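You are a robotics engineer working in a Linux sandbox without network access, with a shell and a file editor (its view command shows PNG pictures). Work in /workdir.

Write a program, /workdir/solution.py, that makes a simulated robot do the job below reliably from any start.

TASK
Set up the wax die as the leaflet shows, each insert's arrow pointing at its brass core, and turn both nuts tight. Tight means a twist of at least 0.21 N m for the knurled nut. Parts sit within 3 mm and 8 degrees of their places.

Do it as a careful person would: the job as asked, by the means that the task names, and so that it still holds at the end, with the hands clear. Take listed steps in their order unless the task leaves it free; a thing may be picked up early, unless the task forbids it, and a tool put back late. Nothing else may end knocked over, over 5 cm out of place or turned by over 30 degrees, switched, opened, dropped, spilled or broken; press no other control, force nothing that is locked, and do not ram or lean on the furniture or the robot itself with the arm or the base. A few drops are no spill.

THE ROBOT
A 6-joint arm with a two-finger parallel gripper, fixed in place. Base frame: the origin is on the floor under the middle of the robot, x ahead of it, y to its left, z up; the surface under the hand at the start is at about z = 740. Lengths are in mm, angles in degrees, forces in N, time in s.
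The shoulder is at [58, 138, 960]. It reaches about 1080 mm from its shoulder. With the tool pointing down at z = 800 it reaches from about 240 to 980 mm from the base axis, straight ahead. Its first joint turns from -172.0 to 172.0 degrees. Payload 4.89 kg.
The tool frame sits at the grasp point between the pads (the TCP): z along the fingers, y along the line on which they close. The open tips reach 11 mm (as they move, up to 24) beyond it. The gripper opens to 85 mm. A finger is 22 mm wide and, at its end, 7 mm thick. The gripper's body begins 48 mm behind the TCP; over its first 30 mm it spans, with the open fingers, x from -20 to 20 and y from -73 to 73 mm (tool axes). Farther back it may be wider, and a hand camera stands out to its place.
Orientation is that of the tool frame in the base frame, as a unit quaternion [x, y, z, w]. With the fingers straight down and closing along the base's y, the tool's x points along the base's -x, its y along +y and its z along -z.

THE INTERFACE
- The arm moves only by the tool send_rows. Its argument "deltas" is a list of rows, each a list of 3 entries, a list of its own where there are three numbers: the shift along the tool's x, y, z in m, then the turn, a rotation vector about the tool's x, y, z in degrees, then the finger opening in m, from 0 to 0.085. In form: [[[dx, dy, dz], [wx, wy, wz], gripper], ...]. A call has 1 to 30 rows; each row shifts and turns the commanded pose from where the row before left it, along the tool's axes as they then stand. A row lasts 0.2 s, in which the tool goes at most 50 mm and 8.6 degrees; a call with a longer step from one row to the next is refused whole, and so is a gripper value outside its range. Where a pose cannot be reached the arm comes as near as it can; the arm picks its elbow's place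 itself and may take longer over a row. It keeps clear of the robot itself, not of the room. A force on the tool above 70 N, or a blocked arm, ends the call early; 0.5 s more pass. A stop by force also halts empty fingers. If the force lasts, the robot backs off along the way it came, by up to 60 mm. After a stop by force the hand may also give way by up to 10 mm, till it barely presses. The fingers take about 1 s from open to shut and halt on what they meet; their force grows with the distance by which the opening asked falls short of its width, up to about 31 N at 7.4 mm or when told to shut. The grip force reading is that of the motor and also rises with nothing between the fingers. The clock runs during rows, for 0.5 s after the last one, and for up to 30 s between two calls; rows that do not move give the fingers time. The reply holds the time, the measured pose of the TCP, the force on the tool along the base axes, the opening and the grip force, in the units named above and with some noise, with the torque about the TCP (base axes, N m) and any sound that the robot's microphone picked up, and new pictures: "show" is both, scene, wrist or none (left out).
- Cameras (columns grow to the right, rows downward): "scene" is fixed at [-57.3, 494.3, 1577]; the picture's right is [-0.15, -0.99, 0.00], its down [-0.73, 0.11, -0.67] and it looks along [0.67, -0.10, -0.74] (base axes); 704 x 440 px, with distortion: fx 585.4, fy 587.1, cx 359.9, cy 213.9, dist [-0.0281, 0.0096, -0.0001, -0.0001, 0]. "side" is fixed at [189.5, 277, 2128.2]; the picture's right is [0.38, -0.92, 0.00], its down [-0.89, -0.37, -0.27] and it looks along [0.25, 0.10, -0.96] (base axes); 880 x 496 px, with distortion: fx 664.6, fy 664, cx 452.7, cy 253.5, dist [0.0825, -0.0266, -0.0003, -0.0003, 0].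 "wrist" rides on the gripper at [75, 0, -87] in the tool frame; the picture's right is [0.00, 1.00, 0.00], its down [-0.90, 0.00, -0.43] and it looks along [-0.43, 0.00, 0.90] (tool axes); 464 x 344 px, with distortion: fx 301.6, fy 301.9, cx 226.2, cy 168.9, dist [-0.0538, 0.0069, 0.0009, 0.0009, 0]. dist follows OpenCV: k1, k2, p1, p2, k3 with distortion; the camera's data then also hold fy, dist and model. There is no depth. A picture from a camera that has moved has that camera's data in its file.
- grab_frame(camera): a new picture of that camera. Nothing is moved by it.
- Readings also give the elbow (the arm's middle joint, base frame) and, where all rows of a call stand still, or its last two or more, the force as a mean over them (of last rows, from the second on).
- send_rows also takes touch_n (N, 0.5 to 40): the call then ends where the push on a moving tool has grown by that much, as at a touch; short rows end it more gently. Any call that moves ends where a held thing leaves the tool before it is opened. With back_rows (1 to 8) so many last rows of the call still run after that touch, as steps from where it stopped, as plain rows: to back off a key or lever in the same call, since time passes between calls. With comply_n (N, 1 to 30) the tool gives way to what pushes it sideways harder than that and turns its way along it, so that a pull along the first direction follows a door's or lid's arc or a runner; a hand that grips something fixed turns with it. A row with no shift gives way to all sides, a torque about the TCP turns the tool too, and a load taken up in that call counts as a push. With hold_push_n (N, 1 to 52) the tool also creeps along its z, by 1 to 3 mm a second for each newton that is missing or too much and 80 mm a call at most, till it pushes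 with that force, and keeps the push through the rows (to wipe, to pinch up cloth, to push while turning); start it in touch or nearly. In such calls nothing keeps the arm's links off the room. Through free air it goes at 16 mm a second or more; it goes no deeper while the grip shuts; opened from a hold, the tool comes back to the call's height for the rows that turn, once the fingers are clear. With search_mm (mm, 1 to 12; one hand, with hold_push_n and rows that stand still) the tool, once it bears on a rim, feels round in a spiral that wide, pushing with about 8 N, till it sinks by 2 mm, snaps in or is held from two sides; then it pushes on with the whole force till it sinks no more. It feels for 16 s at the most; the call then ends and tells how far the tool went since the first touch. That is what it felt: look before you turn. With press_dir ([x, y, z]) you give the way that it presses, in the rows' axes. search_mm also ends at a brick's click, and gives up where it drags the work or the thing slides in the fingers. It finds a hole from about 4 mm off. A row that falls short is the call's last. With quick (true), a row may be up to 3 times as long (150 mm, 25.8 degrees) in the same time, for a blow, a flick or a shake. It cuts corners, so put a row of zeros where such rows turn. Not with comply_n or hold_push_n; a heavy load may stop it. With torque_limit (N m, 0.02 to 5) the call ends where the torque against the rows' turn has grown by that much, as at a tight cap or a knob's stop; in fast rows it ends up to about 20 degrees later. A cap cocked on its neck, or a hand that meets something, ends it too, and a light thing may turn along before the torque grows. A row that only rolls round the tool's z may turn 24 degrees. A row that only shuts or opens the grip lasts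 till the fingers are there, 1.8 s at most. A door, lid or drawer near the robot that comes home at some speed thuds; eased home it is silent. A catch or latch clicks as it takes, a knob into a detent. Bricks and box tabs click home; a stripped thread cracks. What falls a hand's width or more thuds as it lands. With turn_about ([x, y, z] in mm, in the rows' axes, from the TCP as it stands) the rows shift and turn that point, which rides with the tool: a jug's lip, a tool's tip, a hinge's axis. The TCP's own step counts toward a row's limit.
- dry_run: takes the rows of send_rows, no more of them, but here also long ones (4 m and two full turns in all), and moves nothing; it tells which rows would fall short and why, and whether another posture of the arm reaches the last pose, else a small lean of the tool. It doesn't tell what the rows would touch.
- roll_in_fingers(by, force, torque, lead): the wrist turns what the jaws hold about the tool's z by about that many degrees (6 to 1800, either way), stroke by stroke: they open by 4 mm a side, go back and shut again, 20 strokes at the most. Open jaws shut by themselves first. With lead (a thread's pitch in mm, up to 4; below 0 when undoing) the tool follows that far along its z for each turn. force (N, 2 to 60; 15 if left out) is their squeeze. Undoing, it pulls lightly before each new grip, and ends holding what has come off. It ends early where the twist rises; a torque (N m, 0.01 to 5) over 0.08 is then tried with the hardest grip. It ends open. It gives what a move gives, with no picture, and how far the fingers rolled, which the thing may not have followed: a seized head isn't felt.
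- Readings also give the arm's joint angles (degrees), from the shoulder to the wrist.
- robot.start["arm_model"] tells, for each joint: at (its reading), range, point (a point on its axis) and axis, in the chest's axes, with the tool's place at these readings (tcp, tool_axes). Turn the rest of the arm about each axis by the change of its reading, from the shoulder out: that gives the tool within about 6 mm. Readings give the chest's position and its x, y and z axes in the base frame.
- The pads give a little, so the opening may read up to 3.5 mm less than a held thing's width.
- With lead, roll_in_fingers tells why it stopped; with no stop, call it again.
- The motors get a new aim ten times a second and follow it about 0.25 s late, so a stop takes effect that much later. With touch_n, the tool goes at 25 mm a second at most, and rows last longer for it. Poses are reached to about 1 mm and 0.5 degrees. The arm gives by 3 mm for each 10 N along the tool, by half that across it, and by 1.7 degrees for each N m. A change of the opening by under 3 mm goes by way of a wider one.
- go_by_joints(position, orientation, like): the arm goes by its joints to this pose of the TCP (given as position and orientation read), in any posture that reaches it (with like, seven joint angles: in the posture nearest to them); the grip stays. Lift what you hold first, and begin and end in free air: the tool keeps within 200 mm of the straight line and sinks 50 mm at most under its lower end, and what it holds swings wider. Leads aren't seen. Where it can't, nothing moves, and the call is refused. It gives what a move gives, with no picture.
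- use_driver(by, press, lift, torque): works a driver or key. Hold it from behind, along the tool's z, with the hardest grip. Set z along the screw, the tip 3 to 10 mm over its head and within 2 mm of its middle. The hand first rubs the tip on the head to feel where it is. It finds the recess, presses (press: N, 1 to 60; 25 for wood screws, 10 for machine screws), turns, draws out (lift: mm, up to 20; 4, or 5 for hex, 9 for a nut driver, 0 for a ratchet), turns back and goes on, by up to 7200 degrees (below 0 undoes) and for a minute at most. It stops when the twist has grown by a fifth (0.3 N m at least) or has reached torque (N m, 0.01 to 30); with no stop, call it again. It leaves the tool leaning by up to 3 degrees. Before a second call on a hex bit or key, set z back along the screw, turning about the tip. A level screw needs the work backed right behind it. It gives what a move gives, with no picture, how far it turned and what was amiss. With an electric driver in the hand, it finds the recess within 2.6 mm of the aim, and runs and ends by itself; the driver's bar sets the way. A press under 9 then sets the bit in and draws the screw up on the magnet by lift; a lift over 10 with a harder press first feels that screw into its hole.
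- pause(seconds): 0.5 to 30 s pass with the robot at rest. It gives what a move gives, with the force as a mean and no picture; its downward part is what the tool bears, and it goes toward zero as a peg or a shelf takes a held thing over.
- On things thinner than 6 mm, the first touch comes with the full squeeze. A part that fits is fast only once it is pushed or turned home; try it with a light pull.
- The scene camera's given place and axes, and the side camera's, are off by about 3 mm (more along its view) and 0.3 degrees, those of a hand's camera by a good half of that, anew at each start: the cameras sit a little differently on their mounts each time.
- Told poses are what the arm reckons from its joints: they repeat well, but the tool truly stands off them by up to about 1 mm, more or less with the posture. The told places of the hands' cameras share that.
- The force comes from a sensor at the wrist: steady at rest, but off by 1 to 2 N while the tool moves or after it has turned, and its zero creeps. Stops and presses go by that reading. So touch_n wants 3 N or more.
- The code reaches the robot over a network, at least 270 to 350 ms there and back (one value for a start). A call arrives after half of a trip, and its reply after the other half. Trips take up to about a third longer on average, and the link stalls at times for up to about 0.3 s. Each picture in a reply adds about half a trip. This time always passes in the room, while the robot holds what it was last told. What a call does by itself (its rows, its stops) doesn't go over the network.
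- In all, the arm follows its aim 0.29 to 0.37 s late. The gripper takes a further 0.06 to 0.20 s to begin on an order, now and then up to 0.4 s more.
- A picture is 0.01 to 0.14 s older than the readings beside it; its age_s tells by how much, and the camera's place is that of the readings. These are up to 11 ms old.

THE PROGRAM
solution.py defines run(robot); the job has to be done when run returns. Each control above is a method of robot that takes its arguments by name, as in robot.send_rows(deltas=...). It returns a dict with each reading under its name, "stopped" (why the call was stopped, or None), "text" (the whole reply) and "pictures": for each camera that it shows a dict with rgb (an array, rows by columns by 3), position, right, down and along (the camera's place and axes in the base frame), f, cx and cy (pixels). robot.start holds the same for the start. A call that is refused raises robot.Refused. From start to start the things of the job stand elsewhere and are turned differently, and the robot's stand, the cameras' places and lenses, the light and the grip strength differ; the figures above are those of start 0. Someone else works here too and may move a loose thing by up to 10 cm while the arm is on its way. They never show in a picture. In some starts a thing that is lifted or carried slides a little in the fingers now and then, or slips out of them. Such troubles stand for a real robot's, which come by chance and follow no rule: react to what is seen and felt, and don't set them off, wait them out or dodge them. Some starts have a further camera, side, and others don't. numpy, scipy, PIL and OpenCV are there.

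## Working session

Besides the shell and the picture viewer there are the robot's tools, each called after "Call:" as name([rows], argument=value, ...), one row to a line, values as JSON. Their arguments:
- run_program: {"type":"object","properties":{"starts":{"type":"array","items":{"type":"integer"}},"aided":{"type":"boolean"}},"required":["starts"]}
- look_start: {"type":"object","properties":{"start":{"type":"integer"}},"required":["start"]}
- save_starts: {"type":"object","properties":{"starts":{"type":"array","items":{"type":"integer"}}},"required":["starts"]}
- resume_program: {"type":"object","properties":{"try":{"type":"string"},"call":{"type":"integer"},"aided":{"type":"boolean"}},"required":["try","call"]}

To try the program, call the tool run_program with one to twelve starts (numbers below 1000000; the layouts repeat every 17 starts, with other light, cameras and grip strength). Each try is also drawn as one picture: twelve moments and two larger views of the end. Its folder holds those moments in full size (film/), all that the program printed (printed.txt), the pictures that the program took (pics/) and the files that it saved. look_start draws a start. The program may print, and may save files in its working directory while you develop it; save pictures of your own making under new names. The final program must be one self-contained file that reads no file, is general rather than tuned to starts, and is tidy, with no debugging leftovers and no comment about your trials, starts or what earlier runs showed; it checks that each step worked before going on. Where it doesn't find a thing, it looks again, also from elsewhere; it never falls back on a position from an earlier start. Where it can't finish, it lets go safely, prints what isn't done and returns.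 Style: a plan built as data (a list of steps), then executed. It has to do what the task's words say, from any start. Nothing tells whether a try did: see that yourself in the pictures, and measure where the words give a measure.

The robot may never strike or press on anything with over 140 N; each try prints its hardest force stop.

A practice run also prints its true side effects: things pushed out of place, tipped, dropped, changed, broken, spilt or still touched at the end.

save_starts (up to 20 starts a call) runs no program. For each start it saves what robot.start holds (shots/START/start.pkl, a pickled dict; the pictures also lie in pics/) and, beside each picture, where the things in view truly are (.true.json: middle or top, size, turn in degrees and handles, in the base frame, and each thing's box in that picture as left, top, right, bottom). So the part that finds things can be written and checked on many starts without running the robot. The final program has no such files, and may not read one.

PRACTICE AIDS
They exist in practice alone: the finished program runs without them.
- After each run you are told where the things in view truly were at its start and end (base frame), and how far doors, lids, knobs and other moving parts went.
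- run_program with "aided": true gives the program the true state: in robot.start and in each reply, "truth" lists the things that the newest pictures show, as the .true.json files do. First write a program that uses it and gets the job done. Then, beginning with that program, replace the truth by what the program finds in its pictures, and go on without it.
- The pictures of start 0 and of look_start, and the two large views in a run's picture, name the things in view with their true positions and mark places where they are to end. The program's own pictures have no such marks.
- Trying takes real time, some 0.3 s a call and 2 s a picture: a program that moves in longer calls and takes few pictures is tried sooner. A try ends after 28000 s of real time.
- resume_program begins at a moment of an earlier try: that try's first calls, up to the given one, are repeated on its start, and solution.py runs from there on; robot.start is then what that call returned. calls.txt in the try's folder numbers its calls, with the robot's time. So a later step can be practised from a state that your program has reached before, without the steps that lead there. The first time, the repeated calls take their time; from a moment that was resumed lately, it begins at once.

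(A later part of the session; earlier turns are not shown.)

```bash
cd /workdir && cat src/00_head.py src/10_geometry.py src/20_shapes.py
```

```text
"""Sets up the wax die: cores, inserts, dowels, upper half, bush, and both nuts turned tight.

Lengths are in mm and angles in degrees. A pose is a 4 x 4 matrix in the base frame.
"""
from copy import copy
from dataclasses import dataclass, field
from functools import cached_property, lru_cache
from itertools import product

import cv2
import numpy as np
from numpy.linalg import inv
from scipy.spatial.transform import Rotation

BENCH_Z = 740.0


class Trouble(Exception):
    """A step did not work out."""


class Missing(Trouble):
    """A part can't be found, however hard it is looked for."""


# ---------------------------------------------------------------- geometry

EX, EY, EZ = np.eye(3)
FINGERS_DOWN = np.diag([-1.0, 1.0, -1.0])
UNIT_CIRCLE = np.array([(np.cos(a), np.sin(a)) for a in np.radians(range(0, 360, 15))])
UNIT_SQUARE = np.array([(1, 1), (-1, 1), (-1, -1), (1, -1)])


def unit(v):
    return v / np.maximum(np.linalg.norm(v, axis=-1, keepdims=True), 1e-9)


def ramp(x, zero, one):
    return np.clip((x - zero) / (one - zero), 0, 1)


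def wrap(degrees):
    return (degrees + 180) % 360 - 180


def bearing(v):
    return np.degrees(np.arctan2(v[1], v[0]))


def angle(a, b):
    return np.degrees(np.arccos(np.clip(unit(a) @ unit(b), -1, 1)))


def turn(rotvec):
    """Rotation matrix of a rotation vector in degrees."""
    return cv2.Rodrigues(np.radians(np.asarray(rotvec, float)))[0]


def rotvec_of(matrix):
    return Rotation.from_matrix(matrix).as_rotvec(degrees=True)


def swing(a, b):
    """Rotation vector of the shortest turn from direction a to direction b."""
    return unit(np.cross(a, b)) * angle(a, b)


def pose_of(position=(0, 0, 0), rotation=np.eye(3)):
    pose = np.eye(4)
    pose[:3, :3], pose[:3, 3] = rotation, position
    return pose


def apply(pose, points):
    return np.asarray(points, float) @ pose[:3, :3].T + pose[:3, 3]


def local(pose, points):
    return (np.asarray(points, float) - pose[:3, 3]) @ pose[:3, :3]


def shifted(pose, shift):
    return pose_of(pose[:3, 3] + shift, pose[:3, :3])


def nudged(pose, change):
    """The pose shifted by change[:3] and turned by change[3:], along its own axes."""
    return pose @ pose_of(change[:3], turn(change[3:]))


def turned(pose, rotvec):
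    """The pose turned about its own origin by a rotation vector in the base frame."""
    return pose_of(pose[:3, 3], turn(rotvec) @ pose[:3, :3])


def lattice(*axes):
    return np.stack(np.meshgrid(*axes), -1).astype(float)


def apart(a, b):
    """Level distance between two poses."""
    return np.linalg.norm(a[:2, 3] - b[:2, 3])


def hand_rotation(yaw, lean=np.zeros(3)):
    """Fingers down with the hand camera facing `yaw`, then leant by a level rotation vector."""
    return turn(lean) @ turn(yaw * EZ) @ FINGERS_DOWN


def yaw_and_lean(rotation):
    lean = swing(-EZ, rotation[:, 2])
    return bearing(-(turn(-lean) @ rotation)[:, 0]), lean


class Solid:
    """A box, or a cylinder along its own z."""

    def __init__(self, size, middle=(0, 0, 0), is_round=False, frame=np.eye(4)):
        self.size = np.array(size, float)
        self.is_round = is_round
        self.pose = frame @ pose_of(middle)

    @property
    def top(self):
        return self.pose[2, 3] + self.size[2] / 2

    def at(self, frame):
        return Solid(self.size, is_round=self.is_round, frame=frame @ self.pose)

    def grown(self, margin):
        return Solid(self.size + 2 * margin, is_round=self.is_round, frame=self.pose)

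    def distance(self, points):
        """Signed distance of points from the surface."""
        p = np.abs(local(self.pose, points))
        if self.is_round:
            p = np.stack([np.hypot(p[..., 0], p[..., 1]), p[..., 2]], -1)
        q = p - self.size[-p.shape[-1]:] / 2
        return np.linalg.norm(np.maximum(q, 0), axis=-1) + np.minimum(q.max(-1), 0)

    def corners(self):
        """Points round the foot, then round the top."""
        rim = UNIT_CIRCLE if self.is_round else UNIT_SQUARE
        return apply(self.pose, np.column_stack([np.tile(rim, (2, 1)), np.repeat((-1, 1), len(rim))]) * self.size / 2)

    def faces(self):
        """The corners of each face, counterclockwise as seen from outside."""
        foot, top = np.split(self.corners(), 2)
        return [top, foot[::-1], *np.stack([np.roll(foot, 1, 0), foot, top, np.roll(top, 1, 0)], 1)]

    def skin(self, spacing):
        """Points that cover its faces."""
        grid = lattice(*(np.linspace(-1, 1, int(np.ceil(s / spacing)) + 1) for s in self.size))
        points = grid[np.abs(grid).max(-1) == 1]
        if self.is_round:
            points[:, :2] /= np.maximum(np.linalg.norm(points[:, :2], axis=1, keepdims=True), 1)
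        return apply(self.pose, points * self.size / 2)


def clearance(points, solids, enough=40.0):
    """Least distance from the points to the solids, counted up to `enough`."""
    middle = points.mean(0)
    radius = np.linalg.norm(points - middle, axis=1).max()
    near = [s for s in solids if s.distance(middle) < radius + enough]
    return min([enough] + [s.distance(points).min() for s in near])


# ---------------------------------------------------------------- shapes of the things

def circle(x, y, diameter):
    return UNIT_CIRCLE * diameter / 2 + (x, y)


def oblong(x, y, length, width):
    return UNIT_SQUARE * (length / 2, width / 2) + (x, y)


def both_ways(*outlines):
    return tuple(side * outline for outline in outlines for side in (1, -1))


def cylinder(diameter, height, middle=(0, 0, 0)):
    return Solid((diameter, diameter, height), middle, is_round=True)


@dataclass(frozen=True, eq=False)
class Kind:
    """A sort of thing. Its frame sits in its middle, with z up when it stands upright."""
    name: str
    size: tuple
    colour: str
    solids: tuple           # the first is the one that bears the top face
    tumbled_colours: tuple = ()     # how else it may look once it has fallen over
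    marks: tuple = ()       # outlines on the top face
    pierced: bool = False   # whether these are holes that go right through
    hole_depth: float = 0.0     # how far a part can sink into it
    bevel: float = 0.0
    bite: float = 0.0       # how far the fingertips reach below the top
    tumbles: tuple = ()     # turns from upright in which it can also rest
    reversible: bool = False  # alike at both ends
    count: int = 2

    @property
    def height(self):
        return self.size[2]

    @property
    def is_round(self):
        return self.solids[0].is_round


CORE = Kind("ring core", (20, 20, 34), "brass", (cylinder(20, 34),),
            bevel=1.7, bite=14, tumbles=(90 * EY,), reversible=True)
INSERT = Kind("head insert", (18, 10, 32), "copper", (Solid((18, 10, 32)),),
              marks=(np.array([[0, 4.4], [-6.3, -3.8], [6.3, -3.8]]),),
              bevel=0.5, bite=12, tumbles=(90 * EX, 90 * EY))
DOWEL = Kind("guide dowel", (8, 8, 32), "black", (cylinder(8, 32),), tumbled_colours=("charcoal",),
             bevel=1.3, bite=11, tumbles=(90 * EY,), reversible=True)
BUSH = Kind("nozzle bush", (22, 22, 24), "brass",
            (cylinder(22, 12, (0, 0, 6)), cylinder(10, 12, (0, 0, -6))),
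            marks=(circle(0, 0, 13),), bevel=1.4, bite=10, tumbles=(62 * EY, 90 * EY, 180 * EY), count=1)
NUT = Kind("knurled nut", (28, 28, 16), "steel",
           (cylinder(27.5, 11, (0, 0, 2.5)), cylinder(18, 5, (0, 0, -5.5))), tumbled_colours=("grey",),
           marks=(circle(0, 0, 8.4),), pierced=True, bite=12, tumbles=(45 * EY, 90 * EY, 180 * EY))
UPPER_HALF = Kind("upper die half", (164, 54, 16), "blue", (Solid((164, 54, 16)),),
                  marks=(circle(0, 0, 10.4),) + both_ways(
                      circle(25, 0, 20.8), oblong(25, 18.25, 19, 11), circle(-47, 16, 9),
                      circle(68, 0, 9.4)), pierced=True, hole_depth=16, bite=12, tumbles=(180 * EY,), count=1)
SMALL_PARTS = (CORE, INSERT, DOWEL, BUSH, NUT)
DIE = Kind("lower die half", (164, 54, 30), "steel",
           (Solid((164.4, 54.4, 22), (0, 0, 4)), Solid((220, 96, 8), (0, 0, -11)),
            cylinder(8, 34, (68, 0, 32)), cylinder(8, 34, (-68, 0, 32)),
            *(cylinder(9, 3, (x, y, -5.5)) for x in (-99, 99) for y in (-37, 37))),
           marks=both_ways(circle(25, 0, 24.2), oblong(25, 18.25, 18.4, 10.4), circle(-47, 16, 8.2)), hole_depth=14)
BLOCK = Kind("parts block", (210, 104, 18), "wood", (Solid((210, 104, 18)),), hole_depth=12)
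UPRIGHT = (np.zeros(3),)
LEAFLET_WIDTH = 420
LEAFLET_SOLIDS = (Solid((LEAFLET_WIDTH + 20, 120, 300), (0, 60, 150), frame=pose_of(rotation=turn(-27 * EX))),
                  Solid((LEAFLET_WIDTH + 20, 80, 265), (0, 170, 132)))


@dataclass(eq=False)
class Thing:
    kind: Kind
    pose: np.ndarray
    sunk: float = 0.0       # length of its foot that is hidden in a hole
    score: float = 0.0      # how well the pictures bear it out, 0 to 1

    @property
    def middle(self):
        return self.pose[:3, 3]

    @property
    def tilt(self):
        return angle(self.pose[:3, 2], EZ)

    def moved_to(self, pose):
        return Thing(self.kind, pose, self.sunk, self.score)

    def solids(self):
        """Its solids in the base frame, without what is sunk."""
        result = []
        for solid in self.kind.solids:
            x, y, z = solid.pose[:3, 3]
            top = z + solid.size[2] / 2
            foot = max(z - solid.size[2] / 2, self.sunk - self.kind.height / 2)
            if top > foot + 0.1:
                size = (*solid.size[:2], top - foot)
                result.append(Solid(size, (x, y, (top + foot) / 2), solid.is_round, self.pose))
        return result

    def overlaps(self, things):
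        return clearance(self.solids()[0].pose[None, :3, 3], solids_of(things)) < 2.5

    def on_top(self, outline, side=1):
        return apply(self.pose, np.c_[outline, np.full(len(outline), side * self.kind.height / 2)])

    def marks_facing(self, eye):
        """The outlines of its marks that can be seen from the eye."""
        sides = (1, -1) if self.kind.pierced else (1,)
        return [self.on_top(mark, side) for side in sides for mark in self.kind.marks
                if angle(side * local(self.pose, eye) - self.kind.height / 2 * EZ, EZ) < 80]

    def pieces(self, eye):
        """Corners of the patches that each look even: tops, holes, and flanks with the shade at their feet."""
        holes = self.marks_facing(eye) if self.kind.hole_depth else []
        result = [hole + unit(hole - hole.mean(0)) + 1.5 * EZ for hole in holes]
        for solid in self.solids():
            foot, top = np.split(solid.grown(1).corners(), 2)
            if solid.size[0] < 100:
                result.append(np.r_[foot, top])
                continue
            shade = foot + 6 * UNIT_SQUARE @ solid.pose[:3, :2].T
            result += [np.r_[shade[[i - 1, i]], foot[[i - 1, i]], top[[i - 1, i]] - 0.1 * EZ] for i in range(4)] + [top]
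        return result

    def skin(self, spacing):
        return np.vstack([solid.skin(spacing) for solid in self.solids()])

    def lowest(self):
        return min(solid.corners()[:, 2].min() for solid in Thing(self.kind, self.pose).solids())

    def edges(self, eye, top_only=False):
        """Points, directions and weights along the edges that face the eye."""
        lines = []
        for solid in self.solids()[:1 if top_only else None]:
            slim = solid.size - (0, 0, min(2 * self.kind.bevel, solid.size[2] - 0.05))
            foot, top = np.split(Solid(slim, is_round=solid.is_round, frame=solid.pose).corners(), 2)
            axis = solid.pose[:3, 2]
            following = np.roll(np.arange(len(top)), -1)
            side_seen = (np.cross(top[following] - top, axis) * (eye - top)).sum(1) > 0
            for i, j in enumerate(following):
                if side_seen[i] or (eye - top[i]) @ axis > 0:
                    lines.append((top[i], top[j], 1.0))
                if top_only:
                    continue
                if side_seen[i] or (eye - foot[i]) @ axis < 0:
                    lines.append((foot[i], foot[j], 0.3 if self.tilt < 30 else 1.0))
                if side_seen[i] != side_seen[j]:
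                    lines.append((foot[j], top[j], 0.7))
        for mark in self.marks_facing(eye):
            lines += [(a, b, 1.0) for a, b in zip(mark, np.roll(mark, -1, 0))]
        rows = []
        for a, b, weight in lines:
            length = np.linalg.norm(b - a)
            count = int(np.clip(length / 2, 1, 30))
            rows += [(*(a + (b - a) * k / (count + 1)), *((b - a) / length), weight)
                     for k in range(1, count + 1)]
        rows = np.array(rows)
        return rows[:, :3], rows[:, 3:6], rows[:, 6]


def solids_of(things):
    return [solid for thing in things for solid in thing.solids()]


def tip_reach(opening):
    """How far the fingertips stand beyond the TCP."""
    return min(24.0, np.sqrt(57.15 ** 2 - (opening / 2 - 4.9) ** 2) - 32)


def hand_solids(opening):
    """Fingers, gripper body and hand camera in the tool frame; the first six are the fingers."""
    tip, inner = tip_reach(opening), opening / 2
    fingers = [Solid((width, thickness, length), (0, side * (inner + thickness / 2), tip - back))
               for width, thickness, length, back in ((22, 7, 14, 7), (22, 14, 26, 25), (40, 32, 30, 53))
               for side in (1, -1)]
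    return fingers + [Solid((40, 146, 30), (0, 0, -63)), Solid((84, 130, 60), (0, 0, -108)),
                      Solid((100, 100, 170), (0, 0, -220)), Solid((65, 50, 50), (72, 0, -100))]


@lru_cache(None)
def hand_points(opening):
    return np.vstack([s.skin(max(4, s.size.min() / 4)) for s in hand_solids(opening)])
```

```bash
cd /workdir && cat src/30_vision.py
```

```text
# ---------------------------------------------------------------- seeing

MAT_TINT = np.array([-0.60, -0.15])     # log(red / green) and log(blue / green) of the bench mat
CELL = 4.0                              # of plans of the bench


@dataclass
class Camera:
    """What has been learnt about a camera: its colour cast and how it really sits on its mount."""
    cast: np.ndarray = None
    mount: np.ndarray = field(default_factory=lambda: np.zeros(6))


class View:
    """One picture, with its geometry and its maps of colours."""

    def __init__(self, picture, camera, fingers=()):
        self.camera = camera
        self.fingers = fingers
        self.rgb = np.asarray(picture["rgb"])
        axes = np.array([picture["right"], picture["down"], picture["along"]], float).T
        self.told = pose_of(picture["position"], Rotation.from_matrix(axes).as_matrix())
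        self.focus = np.array([picture["f"], picture.get("fy", picture["f"])], float)
        self.centre = np.array([picture["cx"], picture["cy"]], float)
        self.distortion = np.array(picture.get("dist", np.zeros(5)), float)
        self.smooth = cv2.GaussianBlur(self.rgb.astype(np.float32), (0, 0), 0.8)
        self.sought = None

    @property
    def pose(self):
        return nudged(self.told, self.camera.mount)

    @property
    def eye(self):
        return self.pose[:3, 3]

    def project(self, points):
        p = local(self.pose, points)
        x, y = (np.clip(p[..., i] / np.maximum(p[..., 2], 1.0), -2, 2) for i in (0, 1))
        k1, k2, p1, p2, k3 = self.distortion
        r = x * x + y * y
        gain = 1 + r * (k1 + r * (k2 + r * k3))
        return np.stack([x * gain + 2 * p1 * x * y + p2 * (r + 2 * x * x),
                         y * gain + 2 * p2 * x * y + p1 * (r + 2 * y * y)], -1) * self.focus + self.centre

    def point_at(self, pixel, z):
        """Where the ray of a pixel meets the height z."""
        plain = ((pixel - self.centre) / self.focus).reshape(1, 1, 2)
        ray = self.pose[:3, :3] @ np.append(cv2.undistortPoints(plain, np.eye(3), self.distortion), 1)
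        return self.eye + ray * (z - self.eye[2]) / min(ray[2], -0.05)

    def scale(self, point):
        """Pixels for each mm at a point."""
        return self.focus[0] / max(local(self.pose, point)[2], 1.0)

    def covers(self, point):
        """Whether the picture shows the surroundings of a point from well above."""
        around = point + np.r_[np.eye(3), -np.eye(3)] * 12
        return self.read(self.free, around).min() > 0.5 and angle(self.eye - point, EZ) < 58

    def paint(self, canvas, points, origin=(0, 0), value=1):
        hull = cv2.convexHull(np.round((self.project(points) - origin) * 16).astype(np.int32))
        return cv2.fillConvexPoly(canvas, hull, value, shift=4)

    def read(self, image, points):
        return sample(image, self.project(points))

    @cached_property
    def free(self):
        """1 where the picture isn't covered by the fingers."""
        free = np.zeros(self.rgb.shape[:2], np.float32)
        free[3:-3, 3:-3] = 1
        for solid in self.fingers:
            self.paint(free, solid.grown(1).corners(), value=0)
        return free

    def seeking(self, material, things):
        """The view set to seek a material, less those pieces and holes of known things that look like it."""
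        pieces = [piece for thing in things for piece in thing.pieces(self.eye)]
        labels = np.zeros(self.rgb.shape[:2], np.int32)
        for label, points in enumerate(sorted(pieces, key=lambda points: points[:, 2].max()), 1):
            self.paint(labels, points, value=label)
        alike = np.bincount(labels.ravel(), self.maps[material].ravel() - 0.35) > 0
        view = copy(self)
        view.free = self.free * cv2.erode(np.float32(~alike[labels] | (labels == 0)), np.ones((3, 3)))
        view.sought = self.maps[material] * view.free
        return view

    def tint(self):
        level = np.log(self.smooth + 6)
        return level[..., ::2] - level[..., 1:2]

    def mat_cast(self):
        """The colour cast as judged from the mat."""
        tint = self.tint()
        green = (np.abs(tint - MAT_TINT) < (0.3, 0.17)).all(-1)
        return np.median(tint[green], 0) - MAT_TINT if green.sum() > 500 else np.zeros(2)

    @cached_property
    def maps(self):
        """For each material, how much each pixel looks like it, 0 to 1."""
        cast = self.mat_cast() if self.camera.cast is None else self.camera.cast
        red, blue = np.moveaxis(self.tint() - cast.astype(np.float32), -1, 0)
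        mat = ramp(red, -0.25, -0.4) * ramp(blue, 0.1, 0.02) * ramp(blue, -0.36, -0.27)
        level = np.log(self.smooth.max(-1) + 6)
        level -= np.median(level[mat > 0.5] if (mat > 0.5).sum() > 500 else level)
        grey = ramp(np.hypot(red, blue), 0.3, 0.15)
        white = ramp(np.hypot(red, blue), 0.45, 0.25) * ramp(level, 0.1, 0.35)
        span = int(7 * self.focus[0] / max(self.eye[2] - BENCH_Z - 30, 90))
        dip = cv2.morphologyEx(level, cv2.MORPH_BLACKHAT, disc(span))
        black = ramp(dip, 0.12, 0.45) * ramp(level, -0.1, -0.4) * ramp(blue, -0.45, -0.3)
        neutral = ramp(np.hypot(red, blue), 0.5, 0.25)
        charcoal = np.maximum(black, ramp(level, -0.55, -0.8)) * neutral
        charcoal = cv2.morphologyEx(charcoal, cv2.MORPH_CLOSE, disc(0.35 * span)) * neutral     # over a glint
        wood = ramp(np.hypot(red - 0.3, blue + 0.38), 0.22, 0.14)
        copper = ramp(red, 0.38, 0.48) * ramp(red + blue, -0.4, -0.25)
        shaded_copper = ramp(red, -0.3, -0.15) * ramp(blue, -0.18, -0.28) * (1 - wood)
        copper = np.maximum(copper, shaded_copper * cv2.dilate(copper, np.ones((6 * span + 1,) * 2)))
        return {
            "mat": mat * ramp(level, -0.8, -0.5),
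            "brass": ramp(blue, -0.42, -0.6) * ramp(red + blue, -0.25, -0.45),
            "copper": np.maximum(copper, white * cv2.morphologyEx(copper, cv2.MORPH_CLOSE, disc(1.5 * span))),
            "black": black,
            "charcoal": cv2.morphologyEx(charcoal, cv2.MORPH_OPEN, disc(0.27 * span)),
            "steel": grey * ramp(level, -0.3, -0.05),
            "grey": neutral * ramp(level, -0.7, -0.5),
            "plate": grey * ramp(level, 0.1, -0.15),
            "blue": ramp(blue, 0.1, 0.25) * ramp(red, -0.1, -0.25),
            "wood": wood,
            "white": white,
            "hole": ramp(dip, 0.15, 0.45),
            "level": level,
        }


def disc(radius):
    return cv2.getStructuringElement(cv2.MORPH_ELLIPSE, (2 * round(radius) + 1,) * 2)


def sample(image, pixels, how=cv2.INTER_LINEAR):
    flat = np.atleast_2d(pixels).astype(np.float32)
    flat = flat.reshape(-1, flat.shape[-2], 2)
    return cv2.remap(image, flat, None, how).reshape(pixels.shape[:-1] + image.shape[2:])


def hidden(points, eye, solids):
    """Which of the points lie behind one of the solids."""
    steps = np.r_[1.5:20:2, 22:70:4]
    path = points[:, None] + unit(eye - points)[:, None] * steps[:, None]
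    result = np.zeros(len(points), bool)
    for solid in solids:
        if solid.distance(points).min() < 50:
            result |= (solid.distance(path) < -0.6).any(1)
    return result


def match_edges(thing, view, reach, others=(), top_only=False):
    """Seeks each edge of a thing across its line in the picture, up to `reach` mm either way.

    Gives the edge points in the thing's frame, the pixels found, the directions of search,
    the weights of the points and how distinct each edge is.
    """
    points, along, weight = thing.edges(view.eye, top_only)
    weight = weight * (view.read(view.free, points) > 0.99)
    weight *= ~hidden(points, view.eye, list(others) + (thing.solids() if len(thing.kind.solids) > 1 else []))
    pixels = view.project(points)
    across = unit(view.project(points + 0.1 * along) - pixels)[:, ::-1] * (1, -1)
    reach = max(2.0, reach * view.scale(thing.middle))
    steps = np.arange(-round(2 * reach) - 3, round(2 * reach) + 4) / 2
    profile = sample(view.smooth, pixels[:, None] + across[:, None] * steps[:, None], cv2.INTER_CUBIC)
    slope = np.linalg.norm(profile[:, 4:] - profile[:, :-4], axis=2)
    before, at, after = slope[:, :-2], slope[:, 1:-1], slope[:, 2:]
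    steps = steps[3:-3]
    peaks = at * (at >= before) * (at >= after)
    best = np.arange(len(points)), (np.sqrt(peaks) * np.exp(-0.5 * (steps / reach) ** 2)).argmax(1)
    bend = np.maximum(2 * at[best] - before[best] - after[best], 1e-6)
    offset = steps[best[1]] + np.clip((after[best] - before[best]) / bend, -1, 1) / 4
    distinct = ramp(peaks[best] / np.sqrt(np.abs(profile).mean((1, 2)) + 10), 0.4, 1.4)
    return local(thing.pose, points), pixels + across * offset[:, None], across, weight, distinct


def fit(thing, views, slack, reaches=(2.5, 1.5, 0.8), others=(), top_only=False, camera=None, axes=np.eye(3)):
    """The thing, moved so that its edges lie on those in the views.

    `slack` tells how far it may be expected to shift along and turn about the axes.
    With `camera`, that camera's seat on its mount is fitted too.
    """
    spread = np.r_[slack, (2, 2, 3, 0.2, 0.2, 0.2) if camera else ()]
    state = np.r_[np.zeros(6), camera.mount if camera else ()] / spread

    def posed(values):
        if camera:
            camera.mount = values[6:] * spread[6:]
        shift, twist = (values * spread)[:6].reshape(2, 3) @ axes.T
        return shifted(turned(thing.pose, twist), shift)

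    def misses(values, matches):
        pose = posed(values)
        return np.concatenate([((view.project(apply(pose, points)) - found) * across).sum(1)
                               for view, (points, found, across, _, _) in zip(views, matches)])

    for reach in reaches:
        current = thing.moved_to(posed(state))
        matches = [match_edges(current, view, reach, others, top_only) for view in views]
        weight = np.concatenate([m[3] * m[4] for m in matches])
        tolerance = max(0.5, 0.4 * reach * np.mean([view.scale(thing.middle) for view in views]))
        for _ in range(3):
            miss = misses(state, matches)
            slopes = np.array([misses(state + 1e-3 * e, matches) - miss for e in np.eye(len(state))]) / 1e-3
            trust = weight / (1 + (miss / tolerance) ** 2) / (2 * tolerance) ** 2
            state = state - np.linalg.solve((slopes * trust) @ slopes.T + np.eye(len(state)),
                                            (slopes * trust) @ miss + state)
    return thing.moved_to(posed(state))


def mirrors_ceiling(face, ray):
    normal = unit(np.cross(face[1] - face[0], face[2] - face[1]))
    return ray @ normal < 0 < ray[2] - 2 * (ray @ normal) * normal[2]


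def likeness(thing, view, spots):
    """How well the colours of a view suit the thing with its middle at each of the spots."""
    kind = thing.kind
    scale = view.scale(thing.middle)
    rim = max(2, round(2.5 * scale))
    origin = view.project(thing.middle)
    outlines = [solid.corners() for solid in thing.solids()]
    half = int(min(np.abs(view.project(np.vstack(outlines)) - origin).max(), 300)) + rim + 2
    if kind is NUT:     # being polished, it is green where it mirrors the mat
        ray = unit(thing.middle - view.eye)
        outlines = [face for solid in thing.solids() for face in solid.faces() if mirrors_ceiling(face, ray)]
    body = np.zeros((2 * half + 1,) * 2, np.float32)
    for outline in outlines:
        view.paint(body, outline, origin - half)
    surround = cv2.dilate(body, disc(rim)) - body
    holes = np.zeros_like(body)
    for mark in thing.marks_facing(view.eye) if kind.pierced else ():
        if np.ptp(mark, axis=0).max() < 12:
            view.paint(holes, 0.7 * mark + 0.3 * mark.mean(0), origin - half)
        view.paint(body, mark, origin - half, 0)
    pixels = np.clip(view.project(spots), 0, view.rgb.shape[1::-1])
    corner = np.floor(pixels.reshape(-1, 2).min(0))
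    size = tuple(int(s) for s in np.ptp(pixels.reshape(-1, 2), axis=0) + 2 * half + 3)

    def share(image, region):
        window = cv2.warpAffine(image, np.c_[np.eye(2), half - corner], size)
        total = cv2.matchTemplate(window, region, cv2.TM_CCORR)
        return np.clip(sample(total, pixels - corner) / max(region.sum(), 1), 0, 1)

    result = share(view.sought, body) / np.maximum(share(view.free, body), 0.4) * (1 - share(view.sought, surround))
    hollow = view.maps["hole"] if kind is NUT else 1 - view.sought
    return result * np.sqrt(share(hollow, holes)) if holes.any() else result


def with_arrow(insert, views):
    """The insert, turned over within its own outline so that its arrow is where the views show it."""
    def evidence(thing):
        arrow = INSERT.marks[0]
        inside = np.array([w for w in product(range(1, 7), repeat=3) if sum(w) == 8]) / 8 @ arrow
        total = 0.0
        for view in views:
            facing = max(0.0, unit(view.eye - thing.middle) @ thing.pose[:3, 2] - 0.1)
            points = thing.on_top(inside)
            total += facing * np.mean((view.read(view.maps["white"], points) - 0.25) * view.read(view.free, points))
        return total

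    turns = (0 * EZ, 180 * EX, 180 * EY, 180 * EZ)
    return max((insert.moved_to(insert.pose @ pose_of(rotation=turn(t))) for t in turns), key=evidence)


def has_funnel(thing, views):
    """Whether the top of a brass part is hollow, as the bush's is, or flat, as a core's."""
    swings = []
    for view in views:
        widest = np.clip(16 - 8 / view.scale(thing.middle), 6, 12)
        points = thing.on_top(np.vstack([circle(0, 0, share * widest) for share in (0.25, 0.5, 0.75, 1)]))
        swings.append(np.std(view.read(view.maps["level"], points)) + 2 * np.std(view.read(view.tint(), points)[:, 0]))
    return np.median(swings) > 0.1


def edge_support(thing, views, others=(), top_only=False):
    """The share of a thing's edges that the views show in their places."""
    shares = []
    for view in views:
        points, found, _, weight, distinct = match_edges(thing, view, 1.5, others, top_only)
        miss = np.linalg.norm(view.project(apply(thing.pose, points)) - found, axis=1)
        allowed = max(1.0, 0.6 * view.scale(thing.middle))
        shares.append((weight * distinct * ramp(miss, 2 * allowed, allowed)).sum() / max(weight.sum(), 3))
    return np.mean(shares)


def top_colour(thing, views):
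    """How much of a thing's top face has its colour."""
    points = thing.on_top(circle(0, 0, 0.75) * thing.kind.size[:2])
    return np.mean([view.read(view.maps[thing.kind.colour], points) for view in views])


def judged(thing, views, others):
    """The thing with its score: how far the views bear out its edges and colours, and whether it has room."""
    rims = np.vstack([solid.corners() for solid in thing.solids()])
    shown = np.array([1.01 - hidden(rims, view.eye, others).mean() for view in views])
    edges = np.array([edge_support(thing, [view], others) for view in views])
    colours = np.array([likeness(thing, view, thing.middle[None])[0] for view in views])
    score = np.average(np.sqrt(edges) * colours, weights=shown ** 2)
    score += np.clip(0.4 * (edges.mean() - 0.68), -0.05, 0.1) * (2 if len(views) > 3 else 1)
    score *= ramp(clearance(rims, others), -4, -1.5)
    if thing.kind in (CORE, BUSH) and thing.tilt < 30 and has_funnel(thing, views) != (thing.kind is BUSH):
        score *= 0.45
    return Thing(thing.kind, thing.pose, thing.sunk, float(score))


def surface_under(spots, solids):
    """Height of the bench, or of the highest of the solids, under each of the spots."""
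    heights = np.full(spots.shape[:-1], BENCH_Z)
    for solid in solids:
        inside = solid.distance(spots * (1, 1, 0) + solid.pose[2, 3] * EZ) < 0
        heights = np.where(inside, np.maximum(heights, solid.top), heights)
    return heights


def floors_of(things):
    """The broad, level solids of the things, each with the depth of its holes."""
    return {solid: 0 if index else thing.kind.hole_depth for thing in things if thing.tilt < 5
            for index, solid in enumerate(thing.solids()) if solid.size[0] > 100}


def slid(thing, views, shifts, allowed=True):
    """The thing, moved by that of the shifts with which its colours suit the views best."""
    scores = np.mean([likeness(thing, view, thing.middle + shifts) for view in views], 0) * allowed
    return Thing(thing.kind, shifted(thing.pose, shifts.reshape(-1, 3)[scores.argmax()]), thing.sunk, scores.max())


def level_guesses(kind, place, views, scenery, tumbles, rise=0):
    """The three likeliest poses on or above a level surface near a place, turned in one of the given ways."""
    grid, floors = lattice(range(-24, 25), range(-24, 25), 0)[:, :, 0], floors_of(scenery)
    surface = surface_under(place + grid, floors)
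    rests = [(level, 0.0) for level in np.unique(surface)]
    rests += [(solid.top, depth) for solid, depth in floors.items() if depth and solid.top in surface]
    guesses = []
    for tumble, (level, sunk) in product(tumbles, rests):
        on_end = abs(turn(tumble)[2, 2]) > 0.99
        if sunk and (kind.pierced or rise or not on_end):
            continue
        step = 360 if on_end and kind.is_round else 4 if kind is UPPER_HALF else 15
        for yaw in range(0, 180 * len(kind.solids), step):
            thing = Thing(kind, pose_of((*place[:2], 0), turn(yaw * EZ) @ turn(tumble)), min(sunk, kind.height / 2))
            thing.pose[2, 3] = level + rise - thing.sunk - thing.lowest()
            guesses.append(slid(thing, views, grid, surface == level))
    return sorted(guesses, key=lambda thing: -thing.score)[:3]


def refined(guess, views, scenery, slack):
    if guess.score < 0.1:
        return guess
    others = solids_of(scenery)
    guess = with_arrow(guess, views) if guess.kind is INSERT else guess
    return judged(fit(guess, views, slack, (3, 2, 1.5, 0.8), others), views, others)


def standing(kind, place, views, scenery):
    """Scored poses of a part that stands upright near a place."""
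    return [refined(guess, views, scenery, (3, 3, 1, 0.3, 0.3, 0.1 if kind.is_round else 8))
            for guess in level_guesses(kind, place, views, scenery, UPRIGHT)]


def tumbled(kind, place, views, scenery):
    """Scored poses of a part that rests on its side or on its head."""
    return [refined(guess, views, scenery, (3, 3, 0.3, 0.3, 0.3, 8))
            for guess in level_guesses(kind, place, views, scenery, kind.tumbles)]


def askew(kind, place, views, scenery):
    """Scored poses of a part that is propped anyhow on some other thing."""
    props, results = solids_of(scenery), []
    if clearance(place[None], props, np.inf) < 15 + max(kind.size) / 2:
        shifts = lattice(*[range(-8, 9)] * 3)
        low, high = (level_guesses(kind, place, views, scenery, UPRIGHT + kind.tumbles, rise) for rise in (0, 24))
        for guess in low + high[:1]:
            step = 20
            while step > 4 and guess.score > 0.12:
                best = best_scored(slid(guess.moved_to(turned(guess.pose, step * axis)), views, shifts)
                                   for axis in (0 * EX, EX, -EX, EY, -EY, EZ, -EZ))
                guess, step = best, step if best.score > guess.score + 0.01 else step / 2
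            results.append(refined(guess, views, scenery, (3, 3, 3, 8, 8, 8)))
    return [thing for thing in results if clearance(thing.skin(3), props) < 2.5 and thing.lowest() > BENCH_Z - 2.5]


def colours_of(kind, posed):
    return (kind.colour,) + (() if posed is standing else kind.tumbled_colours)


def best_scored(things):
    return max(things, key=lambda thing: thing.score)


def sightings(view, least, most, height):
    """Places, at a height over the bench, of the sought patches that have an area in the given range."""
    mask = (view.sought > 0.5).astype(np.uint8)
    _, _, stats, middles = cv2.connectedComponentsWithStats(cv2.morphologyEx(mask, cv2.MORPH_OPEN, np.ones((2, 2))))
    places = [view.point_at(middle, BENCH_Z + height) for middle in middles[1:]]
    return [place for place, area in zip(places, stats[1:, cv2.CC_STAT_AREA])
            if least < area / view.scale(place) ** 2 < most]


def bench_grid(middle, extent):
    steps = np.arange(-extent, extent, CELL)
    return lattice(middle[0] + steps, middle[1] + steps, BENCH_Z)[:, :, 0]


def plan_of(views, material, grid):
    """How much each point of a grid looks like a material, over the views that show it."""
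    seen = sum(view.read(view.free, grid) for view in views)
    return sum(view.read(view.maps[material] * view.free, grid) for view in views) / np.maximum(seen, 1)


class Mat:
    """The open mat: what is green, with the small things and the job's own solids on it."""

    def __init__(self, views, middle, solids):
        grid = bench_grid(middle, 760)
        mask = np.any([plan_of(views, "mat", grid) > 0.5] + [s.distance(grid) < 20 for s in solids], 0)
        mask = mask.astype(np.uint8)
        for operation, radius in ((cv2.MORPH_OPEN, 8), (cv2.MORPH_CLOSE, 48)):
            mask = cv2.morphologyEx(mask, operation, disc(radius / CELL))
        self.corner = grid[0, 0, :2]
        self.depths = cv2.distanceTransform(mask, cv2.DIST_L2, 3) * CELL

    def depth(self, point):
        """How far a point lies within the mat."""
        return float(sample(self.depths, (point[:2] - self.corner) / CELL))


def find_pattern(views, patches, yaws, middle, extent):
    """Seeks a pattern of oblong patches of colour on the bench; gives its score and pose.

    A patch is (material, height, outer size, inner size left out, offset across).
    """
    grid = bench_grid(middle, extent)
    plans = [plan_of(views, material, grid + height * EZ) for material, height, *_ in patches]
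    best = (0.0, np.eye(4))
    for yaw in yaws:
        scores = 1.0
        for plan, (_, _, outer, inner, offset) in zip(plans, patches):
            n = int((np.hypot(*outer) / 2 + abs(offset)) / CELL) + 1
            cells = np.stack(np.meshgrid(*[np.arange(-n, n + 1) * CELL] * 2), -1)
            spans = 2 * np.abs(cells @ turn(yaw * EZ)[:2, :2] - (0, offset))
            kernel = ((spans < outer).all(-1) & ~(spans < inner).all(-1)).astype(np.float32)
            scores = scores * cv2.filter2D(plan, -1, kernel / kernel.sum(), borderType=cv2.BORDER_CONSTANT)
        if scores.max() > best[0]:
            best = (scores.max(), pose_of(grid.reshape(-1, 3)[scores.argmax()], turn(yaw * EZ)))
    return best


DIE_PATTERN = (("steel", 30, (160, 50), (0, 0), 0), ("plate", 8, (216, 92), (160, 50), 0),
               ("mat", 4, (280, 160), (240, 120), 0))
BLOCK_PATTERN = (("wood", 18, (210, 104), (0, 0), 0), ("mat", 9, (260, 154), (226, 120), 0))
LEAFLET_PATTERN = (("white", 0, (LEAFLET_WIDTH, 16), (0, 0), 8), ("mat", 0, (LEAFLET_WIDTH, 16), (0, 0), -8))
```

```bash
cd /workdir && cat src/40_arm.py src/50_bench.py
```

```text
# ---------------------------------------------------------------- the arm

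JOINT_MARGINS = np.array([8, 8, -1, 16, 8, 8, 10])


class Arm:
    """Moves the tool to poses in the base frame and keeps the latest reading."""

    def __init__(self, robot):
        self.robot = robot
        self.reading = robot.start
        self.opening = 85.0
        self.model = {key: np.array(value, float) for key, value in robot.start["arm_model"].items()}
        self.chest = pose_of(robot.start["chest position"], np.array(robot.start["chest axes"]).T)
        self.home = pose_of(self.model["tcp"], Rotation.from_matrix(self.model["tool_axes"].T).as_matrix())

    @property
    def pose(self):
        return pose_of(self.reading["position"], Rotation.from_quat(self.reading["orientation"]).as_matrix())

    def outward(self, point):
        """Level direction from the first joint to a point."""
        return unit((point - apply(self.chest, self.model["point"][0])) * (1, 1, 0))

    def posture(self, pose):
        """Joint angles and joint places for a pose, or None if it is out of reach."""
        model, goal = self.model, inv(self.chest) @ pose
        change = np.zeros(len(model["at"]))
        change[0] = wrap(bearing(goal[:3, 3] - model["point"][0]) - bearing(model["tcp"] - model["point"][0]))
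        change[-1] = change[0] - yaw_and_lean(goal[:3, :3])[0] + yaw_and_lean(self.home[:3, :3])[0]
        for _ in range(30):
            frame, axes, places = np.eye(4), [], []
            for axis, point, amount in zip(model["axis"], model["point"], change):
                axes.append(frame[:3, :3] @ axis)
                places.append(apply(frame, point))
                rotation = turn(axis * amount)
                frame = frame @ pose_of(point - rotation @ point, rotation)
            tool = frame @ self.home
            miss = np.r_[(goal - tool)[:3, 3] / 300, np.radians(rotvec_of(goal[:3, :3] @ tool[:3, :3].T))]
            if np.abs(miss).max() < 1e-3:
                centre = model["range"].mean(1)
                return centre + wrap(model["at"] + change - centre), apply(self.chest, places)
            slopes = np.c_[np.cross(axes, tool[:3, 3] - places) / 300, axes]
            step = np.degrees(slopes @ np.linalg.solve(slopes.T @ slopes + 1e-3 * np.eye(6), miss))
            change += step / max(1, np.abs(step).max() / 20)
        return None

    def reaches(self, pose, caution=1.0):
        """Whether a pose lies within the joints' ranges, with the wrist well above the bench."""
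        posture = self.posture(pose)
        if posture is None:
            return False
        angles, places = posture
        low, high = self.model["range"].T
        room = np.minimum(angles - low, high - angles)
        return bool((room > caution * JOINT_MARGINS).all() and 25 < angles[5] < 155
                    and places[3:-1, 2].min() > BENCH_Z + 120)

    def path(self, start, goal, pace=45.0):
        """Poses row by row on the straight way; the hand turns the way round that its last joint allows."""
        ends = []
        for pose in (start, goal):
            yaw, lean = yaw_and_lean(pose[:3, :3])
            ahead = bearing(self.outward(pose[:3, 3])) - 11
            ends.append(np.r_[pose[:3, 3], ahead + wrap(yaw - ahead), lean])
        span = ends[1] - ends[0]
        rows = int(max(np.linalg.norm(span[:3]) / pace, (abs(span[3]) + np.linalg.norm(span[4:])) / 8)) + 1
        stations = np.linspace(*ends, rows + 1)[1:]
        return [pose_of(s[:3], hand_rotation(s[3], s[4:])) for s in stations]

    def move(self, *goals, pace=45.0, still=1, **options):
        """Goes through the goals at `pace` mm a row. Gives the reason for a stop, or None."""
        rows, pose = [], self.pose
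        for goal in goals:
            for station in self.path(pose, goal, pace):
                step = inv(pose) @ station
                step = np.round(np.r_[step[:3, 3], rotvec_of(step[:3, :3])], 1)
                pose = nudged(pose, step)
                rows.append(step)
        return self.send(rows + [np.zeros(6)] * still, **options)

    def send(self, rows, **options):
        for first in range(0, len(rows), 30):
            deltas = [[(row[:3] / 1000).tolist(), row[3:].tolist(), self.opening / 1000]
                      for row in rows[first:first + 30]]
            self.reading = self.robot.send_rows(deltas=deltas, **options)
            if self.reading["stopped"]:
                break
        return self.reading["stopped"]

    def roll(self, degrees):
        """Turns the tool a little about its own z; gives the twist that the wrist then reads at rest."""
        self.send([np.r_[0, 0, 0, degrees * EZ]] + [np.zeros(6)] * 2)
        return -np.dot(self.reading["ft_torque"], self.pose[:3, 2])

    def move_freely(self, *goals, **options):
        stopped = self.move(*goals, **options)
        if stopped:
            raise Trouble(f"a move {stopped.split(';')[0]}")

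    def lower(self, depth, pace, touch):
        """Goes straight down; tells whether something was met."""
        return bool(self.move(shifted(self.pose, -depth * EZ), pace=pace, still=0, touch_n=touch))

    def lift(self, height, pace=10.0):
        self.move_freely(shifted(self.pose, height * EZ), pace=pace, still=0)

    def grip(self, opening, still=3):
        self.opening = float(np.clip(opening, 0, 85))
        self.move(still=still)

    def settle(self, goal, point=np.zeros(3)):
        """Trims the pose till a point of the tool is at the goal's, as near as the arm's steps allow."""
        for _ in range(4):
            pose = self.pose
            twist = rotvec_of(goal[:3, :3] @ pose[:3, :3].T)
            twist *= 0.8 * (np.abs(twist) > 0.35)
            rotation = turn(twist) @ pose[:3, :3]
            miss = apply(goal, point) - apply(pose_of(pose[:3, 3], rotation), point)
            shift = np.round(miss) * (np.abs(miss) > (0.56, 0.56, 1.0))
            if not (twist.any() or shift.any()):
                return
            self.move_freely(pose_of(pose[:3, 3] + shift, rotation), pace=5)


# ---------------------------------------------------------------- what is where, and how to get at it

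CRUISE_Z = BENCH_Z + 78     # nothing on the mat stands higher than this, less a margin
BELIEVED = 0.42             # score from which a part counts as recognised
SURE = 0.55
PLAIN = 0.72


@dataclass
class Grasp:
    hand: np.ndarray        # pose of the tool at the part
    part: Thing
    width: float
    opening: float
    gap: float              # between the fingertips and what the part rests on
    cost: float = 0.0
    stand: np.ndarray = None    # pose to stand the part in first, where it can't go straight to its seat


class Bench:
    """The things on the bench as last seen, and the planning of poses among them."""

    def __init__(self, arm, die, leaflet):
        self.arm = arm
        self.die = die
        self.leaflet = leaflet
        self.block = None
        self.mat = None
        self.loose = []
        self.fitted = []
        self.clutter = []

    @property
    def facing(self):
        """The yaw at which the hand camera looks toward the leaflet."""
        return bearing(self.die.pose[:3, 1])

    def scenery(self, kind):
        """The surely known things among which a loose part of this kind is seen."""
        others = [part for part in self.loose if part.kind is not kind and part.score > SURE]
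        return [thing for thing in (self.die, self.block, *self.fitted, *others) if thing]

    def leaflet_solids(self):
        return [solid.at(self.leaflet) for solid in LEAFLET_SOLIDS]

    def obstacles(self, without=None):
        things = [thing for thing in (self.die, self.block, *self.fitted, *self.loose) if thing not in (None, without)]
        return solids_of(things) + self.leaflet_solids() + self.clutter

    def lacks(self, kind):
        """Whether some part of this kind isn't yet surely accounted for."""
        sure = self.fitted + [part for part in self.loose if part.score > SURE]
        return sum(part.kind is kind for part in sure) < kind.count

    def forget(self, part):
        """Strikes out whatever has been noted in the place of a part."""
        self.loose = [other for other in self.loose if np.linalg.norm(other.middle - part.middle) > 12]
        self.clutter = [solid for solid in self.clutter if clearance(solid.pose[None, :3, 3], part.solids()) > 10]

    def note(self, part):
        self.forget(part)
        self.loose.append(part)

    def note_fitted(self, part):
        self.forget(part)
        self.fitted.append(part)
        if sum(other.kind is part.kind for other in self.fitted) == part.kind.count:
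            self.loose = [other for other in self.loose if other.kind is not part.kind]

    def strain(self, hand):
        """A cost for hand poses that lean or that turn the camera toward the leaflet."""
        yaw, lean = yaw_and_lean(hand[:3, :3])
        return (wrap(yaw - self.facing) / 70) ** 2 + np.linalg.norm(lean) / 10 + (np.linalg.norm(lean) / 30) ** 2

    def viewpoint(self, target, mount, yaw, distance, slant):
        """A hand pose from which the camera sees a target about `slant` degrees from straight above."""
        obstacles = self.obstacles() + [Solid((5000, 5000, 70), (0, 0, BENCH_Z))]
        sideways = np.cross(self.arm.outward(target), EZ)
        options = product((0, -20, 20, -40, 40), range(0, 51, 6), (0, 25, 50, 100))
        for swerve, lean, extra in sorted(options, key=lambda o: abs(o[0]) / 2 + o[1] + o[2] / 3):
            rotation = hand_rotation(yaw + swerve, sideways * lean)
            sight = turn(-max(slant - lean, 10) * EY) @ EZ
            hand = pose_of(target - rotation @ (mount + sight * (distance + extra)), rotation)
            if clearance(apply(hand, hand_points(85)), obstacles) > 15 and self.arm.reaches(hand):
                return hand
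        raise Trouble(f"the place {np.round(target[:2])} can't be looked at")

    def route(self, goal, load=np.empty((0, 3))):
        """Waypoints to a goal: up, across, down; by way of the open front of the bench if need be."""
        points = np.vstack([hand_points(85), hand_points(0), load])
        tall = self.leaflet_solids()

        def raised(pose):
            return shifted(pose, max(0, CRUISE_Z - apply(pose, points)[:, 2].min()) * EZ)

        def room(way):
            stations = [s for a, b in zip(way, way[1:]) for s in self.arm.path(a, b, 30)]
            if not all(self.arm.reaches(s, caution=0.2) for s in stations[::2]):
                return -np.inf
            swept = np.vstack([apply(s, points) for s in stations])
            return min(clearance(swept, tall, 12), swept[:, 2].min() - CRUISE_Z + 18)

        start, end = raised(self.arm.pose), raised(goal)
        front = -self.die.pose[:3, 1] * (1, 1, 0)
        ways = [[start, end]] + [[start, shifted(start, by), shifted(end, by), end]
                                 for by in (30 * EZ, 60 * front + 20 * EZ, 140 * front + 30 * EZ)]
        way = next((w for w in ways if room(w) >= 12), None) or max(ways, key=room)
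        return way + [goal]

    def placing(self, in_hand, width, poses, least=0.5, without=None):
        """The cheapest (cost, hand pose) that brings a held part to one of the poses, or None."""
        points = np.vstack([hand_points(width), hand_points(width + 5)])
        hands = [pose @ inv(in_hand) for pose in poses]
        gaps = [(points @ hand[2, :3]).min() + hand[2, 3] - BENCH_Z for hand in hands]
        obstacles = self.obstacles(without) if max(gaps) > least else []
        options = []
        for hand, gap in zip(hands, gaps):
            if gap > least and angle(hand[:3, 2], -EZ) < 56:
                room = clearance(apply(hand, points), obstacles, min(gap, 4))
                options += [(self.strain(hand) + 3 * (4 - room), hand)] if room > least else []
        options.sort(key=lambda option: option[0])
        return next((o for o in options if self.arm.reaches(o[1]) and self.arm.reaches(shifted(o[1], 80 * EZ))), None)

    def grasps(self, part, pitches):
        """The grasps of a part that leave the fingers room, cheapest first."""
        below = [solid for solid in floors_of(self.scenery(part.kind)) if solid.top < part.lowest() + part.sunk + 2]
        floor = float(surface_under(part.middle, below))
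        obstacles = [solid for solid in self.obstacles(part) if solid.corners()[:, 2].max() > floor + 1]
        result = []
        for (end, hold, closing, width, penalty), pitch in product(pinches(part), pitches):
            across = unit(np.cross(closing, -EZ))
            rotation = turn(pitch * closing) @ np.c_[across, closing, np.cross(across, closing)]
            for deep in (6, 3.5, 1.8):
                hand = pose_of(hold - (tip_reach(width) - deep) * rotation[:, 2], rotation)
                gap = apply(hand, hand_points(width))[:, 2].min() - floor
                aside = max(0.7 - gap, 0) / (rotation[2, 0] + 1e-6)
                if abs(aside) > 11 - 0.9 * deep:
                    continue
                hand = shifted(hand, aside * rotation[:, 0])
                cost = self.strain(hand) + abs(aside) / 4 + 6 - deep + penalty
                for spare in (12, 6):
                    points = apply(hand, np.vstack([hand_points(width), hand_points(width + spare)]))
                    room = clearance(points, obstacles, 7)
                    if room > 1.0:
                        tightness = (7 - room) ** 2 / 3 + (12 - spare) / 4
                        result.append(Grasp(hand, end, width, width + spare, max(gap, 0.7), cost + tightness))
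                    if room > 4:
                        break
        return sorted(result, key=lambda grasp: grasp.cost)

    def reachable(self, grasp):
        return self.arm.reaches(grasp.hand) and self.arm.reaches(shifted(grasp.hand, 80 * EZ), caution=0.6)

    def direct_grasp(self, part, seats):
        """A grasp from straight above with which the part can go right to its seat, or None."""
        for grasp in self.grasps(part, [0]) if part.tilt < 12 else ():
            if self.reachable(grasp) and self.placing(inv(grasp.hand) @ part.pose, grasp.width, seats, without=part):
                return grasp
        return None

    def staging_grasp(self, part, spot):
        """A grasp with which the part can be stood on a free spot, or else at least be laid down there."""
        best = None
        for grasp in self.grasps(part, range(-54, 55, 9)):
            if best and (grasp.cost >= best.cost or part.tilt < 12):
                break
            if not self.reachable(grasp):
                continue
            held, in_hand = grasp.part, inv(grasp.hand) @ grasp.part.pose
            axis, across = held.pose[:3, 2], np.cross(grasp.hand[:3, 1], EZ)
            past = 0.22 * EZ * (part.kind is UPPER_HALF)    # it is tipped over its end and then laid down
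            aims = [EZ] if held.tilt < 135 else [past + across, past - across]
            for aims, penalty in ((aims, 0), ([axis], 40)):
                poses = [pose for aim in aims for pose in resting_poses(held, swing(axis, aim), spot)]
                placing = self.placing(in_hand, grasp.width, poses, without=part)
                if placing:
                    grasp.cost, grasp.stand = grasp.cost + placing[0] + penalty, placing[1] @ in_hand
                    best = grasp if best is None or grasp.cost < best.cost else best
                    break
        return best

    def shove(self, part):
        """A pose of the shut fingers beside a part and a level shift that push it toward more room, or None."""
        obstacles = self.obstacles(part) + [Solid((5000, 5000, 100), (0, 0, BENCH_Z - 50))]
        skin, fingers = part.skin(4) + 3 * EZ, hand_points(0)
        options = []
        for yaw, aside, rise in product(self.facing + np.arange(0, 360, 15), (0, -5, 5, -9, 9), (-2, 2, 6)):
            way, side, _ = turn(yaw * EZ).T
            rotation = min((hand_rotation(yaw + by) for by in (-90, 90)), key=self.strain)
            behind = ((part.middle - skin) @ way).max() + 11
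            hand = pose_of(part.middle + aside * side - behind * way + (rise + tip_reach(0)) * EZ, rotation)
            if all(clearance(skin + length * way, obstacles, 1) > 0
                   and clearance(apply(hand, fingers) + length * way, obstacles, 2) > 1 for length in range(0, 49, 6)):
                room = np.min([solid.distance(skin + 45 * way) for solid in obstacles], 0).clip(max=30).mean()
                options.append((room - abs(aside) / 4 - rise / 4, hand, 48 * way))
        return max(options, key=lambda option: option[0])[1:] if options else None

    def free_spots(self):
        """Spots on the mat in easy reach with room around them, the best first."""
        obstacles = self.obstacles()
        spots = apply(self.die.pose, list(product(range(-300, 301, 30), range(-300, -89, 30), [0])))
        spots[:, 2] = BENCH_Z

        def merit(spot):
            room = min(clearance(spot[None], obstacles, 130), self.mat.depth(spot))
            return room - abs(np.hypot(*spot[:2]) - 620) / 5 - apart(pose_of(spot), self.die.pose) / 20

        return sorted(spots, key=merit, reverse=True)


def pinches(part):
    """The ways to pinch a part: (part as it will be held, point held, closing direction, width, cost)."""
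    kind, axis, body = part.kind, part.pose[:3, 2], part.kind.solids[0]
    upright = part.tilt < 12
    if not kind.is_round:
        ways = [(part.pose[:3, i], kind.size[i]) for i in (0, 1) if kind.size[i] < 70 and abs(part.pose[2, i]) < 0.75]
    else:
        level = unit(np.cross(axis, EZ if 3 < part.tilt < 177 else EX))
        ways = [(turn(yaw * axis) @ level, kind.size[0]) for yaw in range(0, 180, 10 if upright else 30)]
        ways = [(closing, width) for closing, width in ways if abs(closing[2]) < 0.45]
    ends = [part]
    if kind.reversible and part.tilt > 60:
        ends.append(part.moved_to(part.pose @ pose_of(rotation=turn(180 * EX))))
    if upright:
        holds = [((kind.height / 2 - kind.bite + 6) * EZ, 0), ((kind.height / 2 - 0.5) * EZ, 12)]
    else:
        holds = [(apply(body.pose, share * body.size * EZ), 8 * abs(share - 0.15)) for share in (0.35, 0.2, 0, -0.3)]
        holds += [((kind.height / 2 + 3) * EZ, 15)] if 60 < part.tilt < 120 else []
    if kind is UPPER_HALF:
        holds += [(hold + along * EX, cost + abs(along) / 2) for hold, cost in holds for along in (-24, -12, 12, 24)]
    result = []
    for end, (closing, width), side, (hold, cost) in product(ends, ways, (1, -1), holds):
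        off_core = -1.5 if kind is INSERT and width > 15 and upright else 0
        result.append((end, apply(end.pose, hold + off_core * EY), side * closing, width, cost))
    if abs(axis[2]) < 0.6:
        result += [(part, part.middle + aside * unit(np.cross(axis, EZ)), side * axis, kind.height, abs(aside))
                   for side, aside in product((1, -1), (0, -5, 5, -9, 9))]
    return result


def resting_poses(part, righting, spot):
    """Poses, at all yaws, in which a part turned by a rotation vector touches the bench at a spot."""
    rotation = turn(righting) @ part.pose[:3, :3]
    position = spot - part.moved_to(pose_of(rotation=rotation)).lowest() * EZ
    return [pose_of(position, turn(yaw * EZ) @ rotation) for yaw in range(0, 360, 20)]
```

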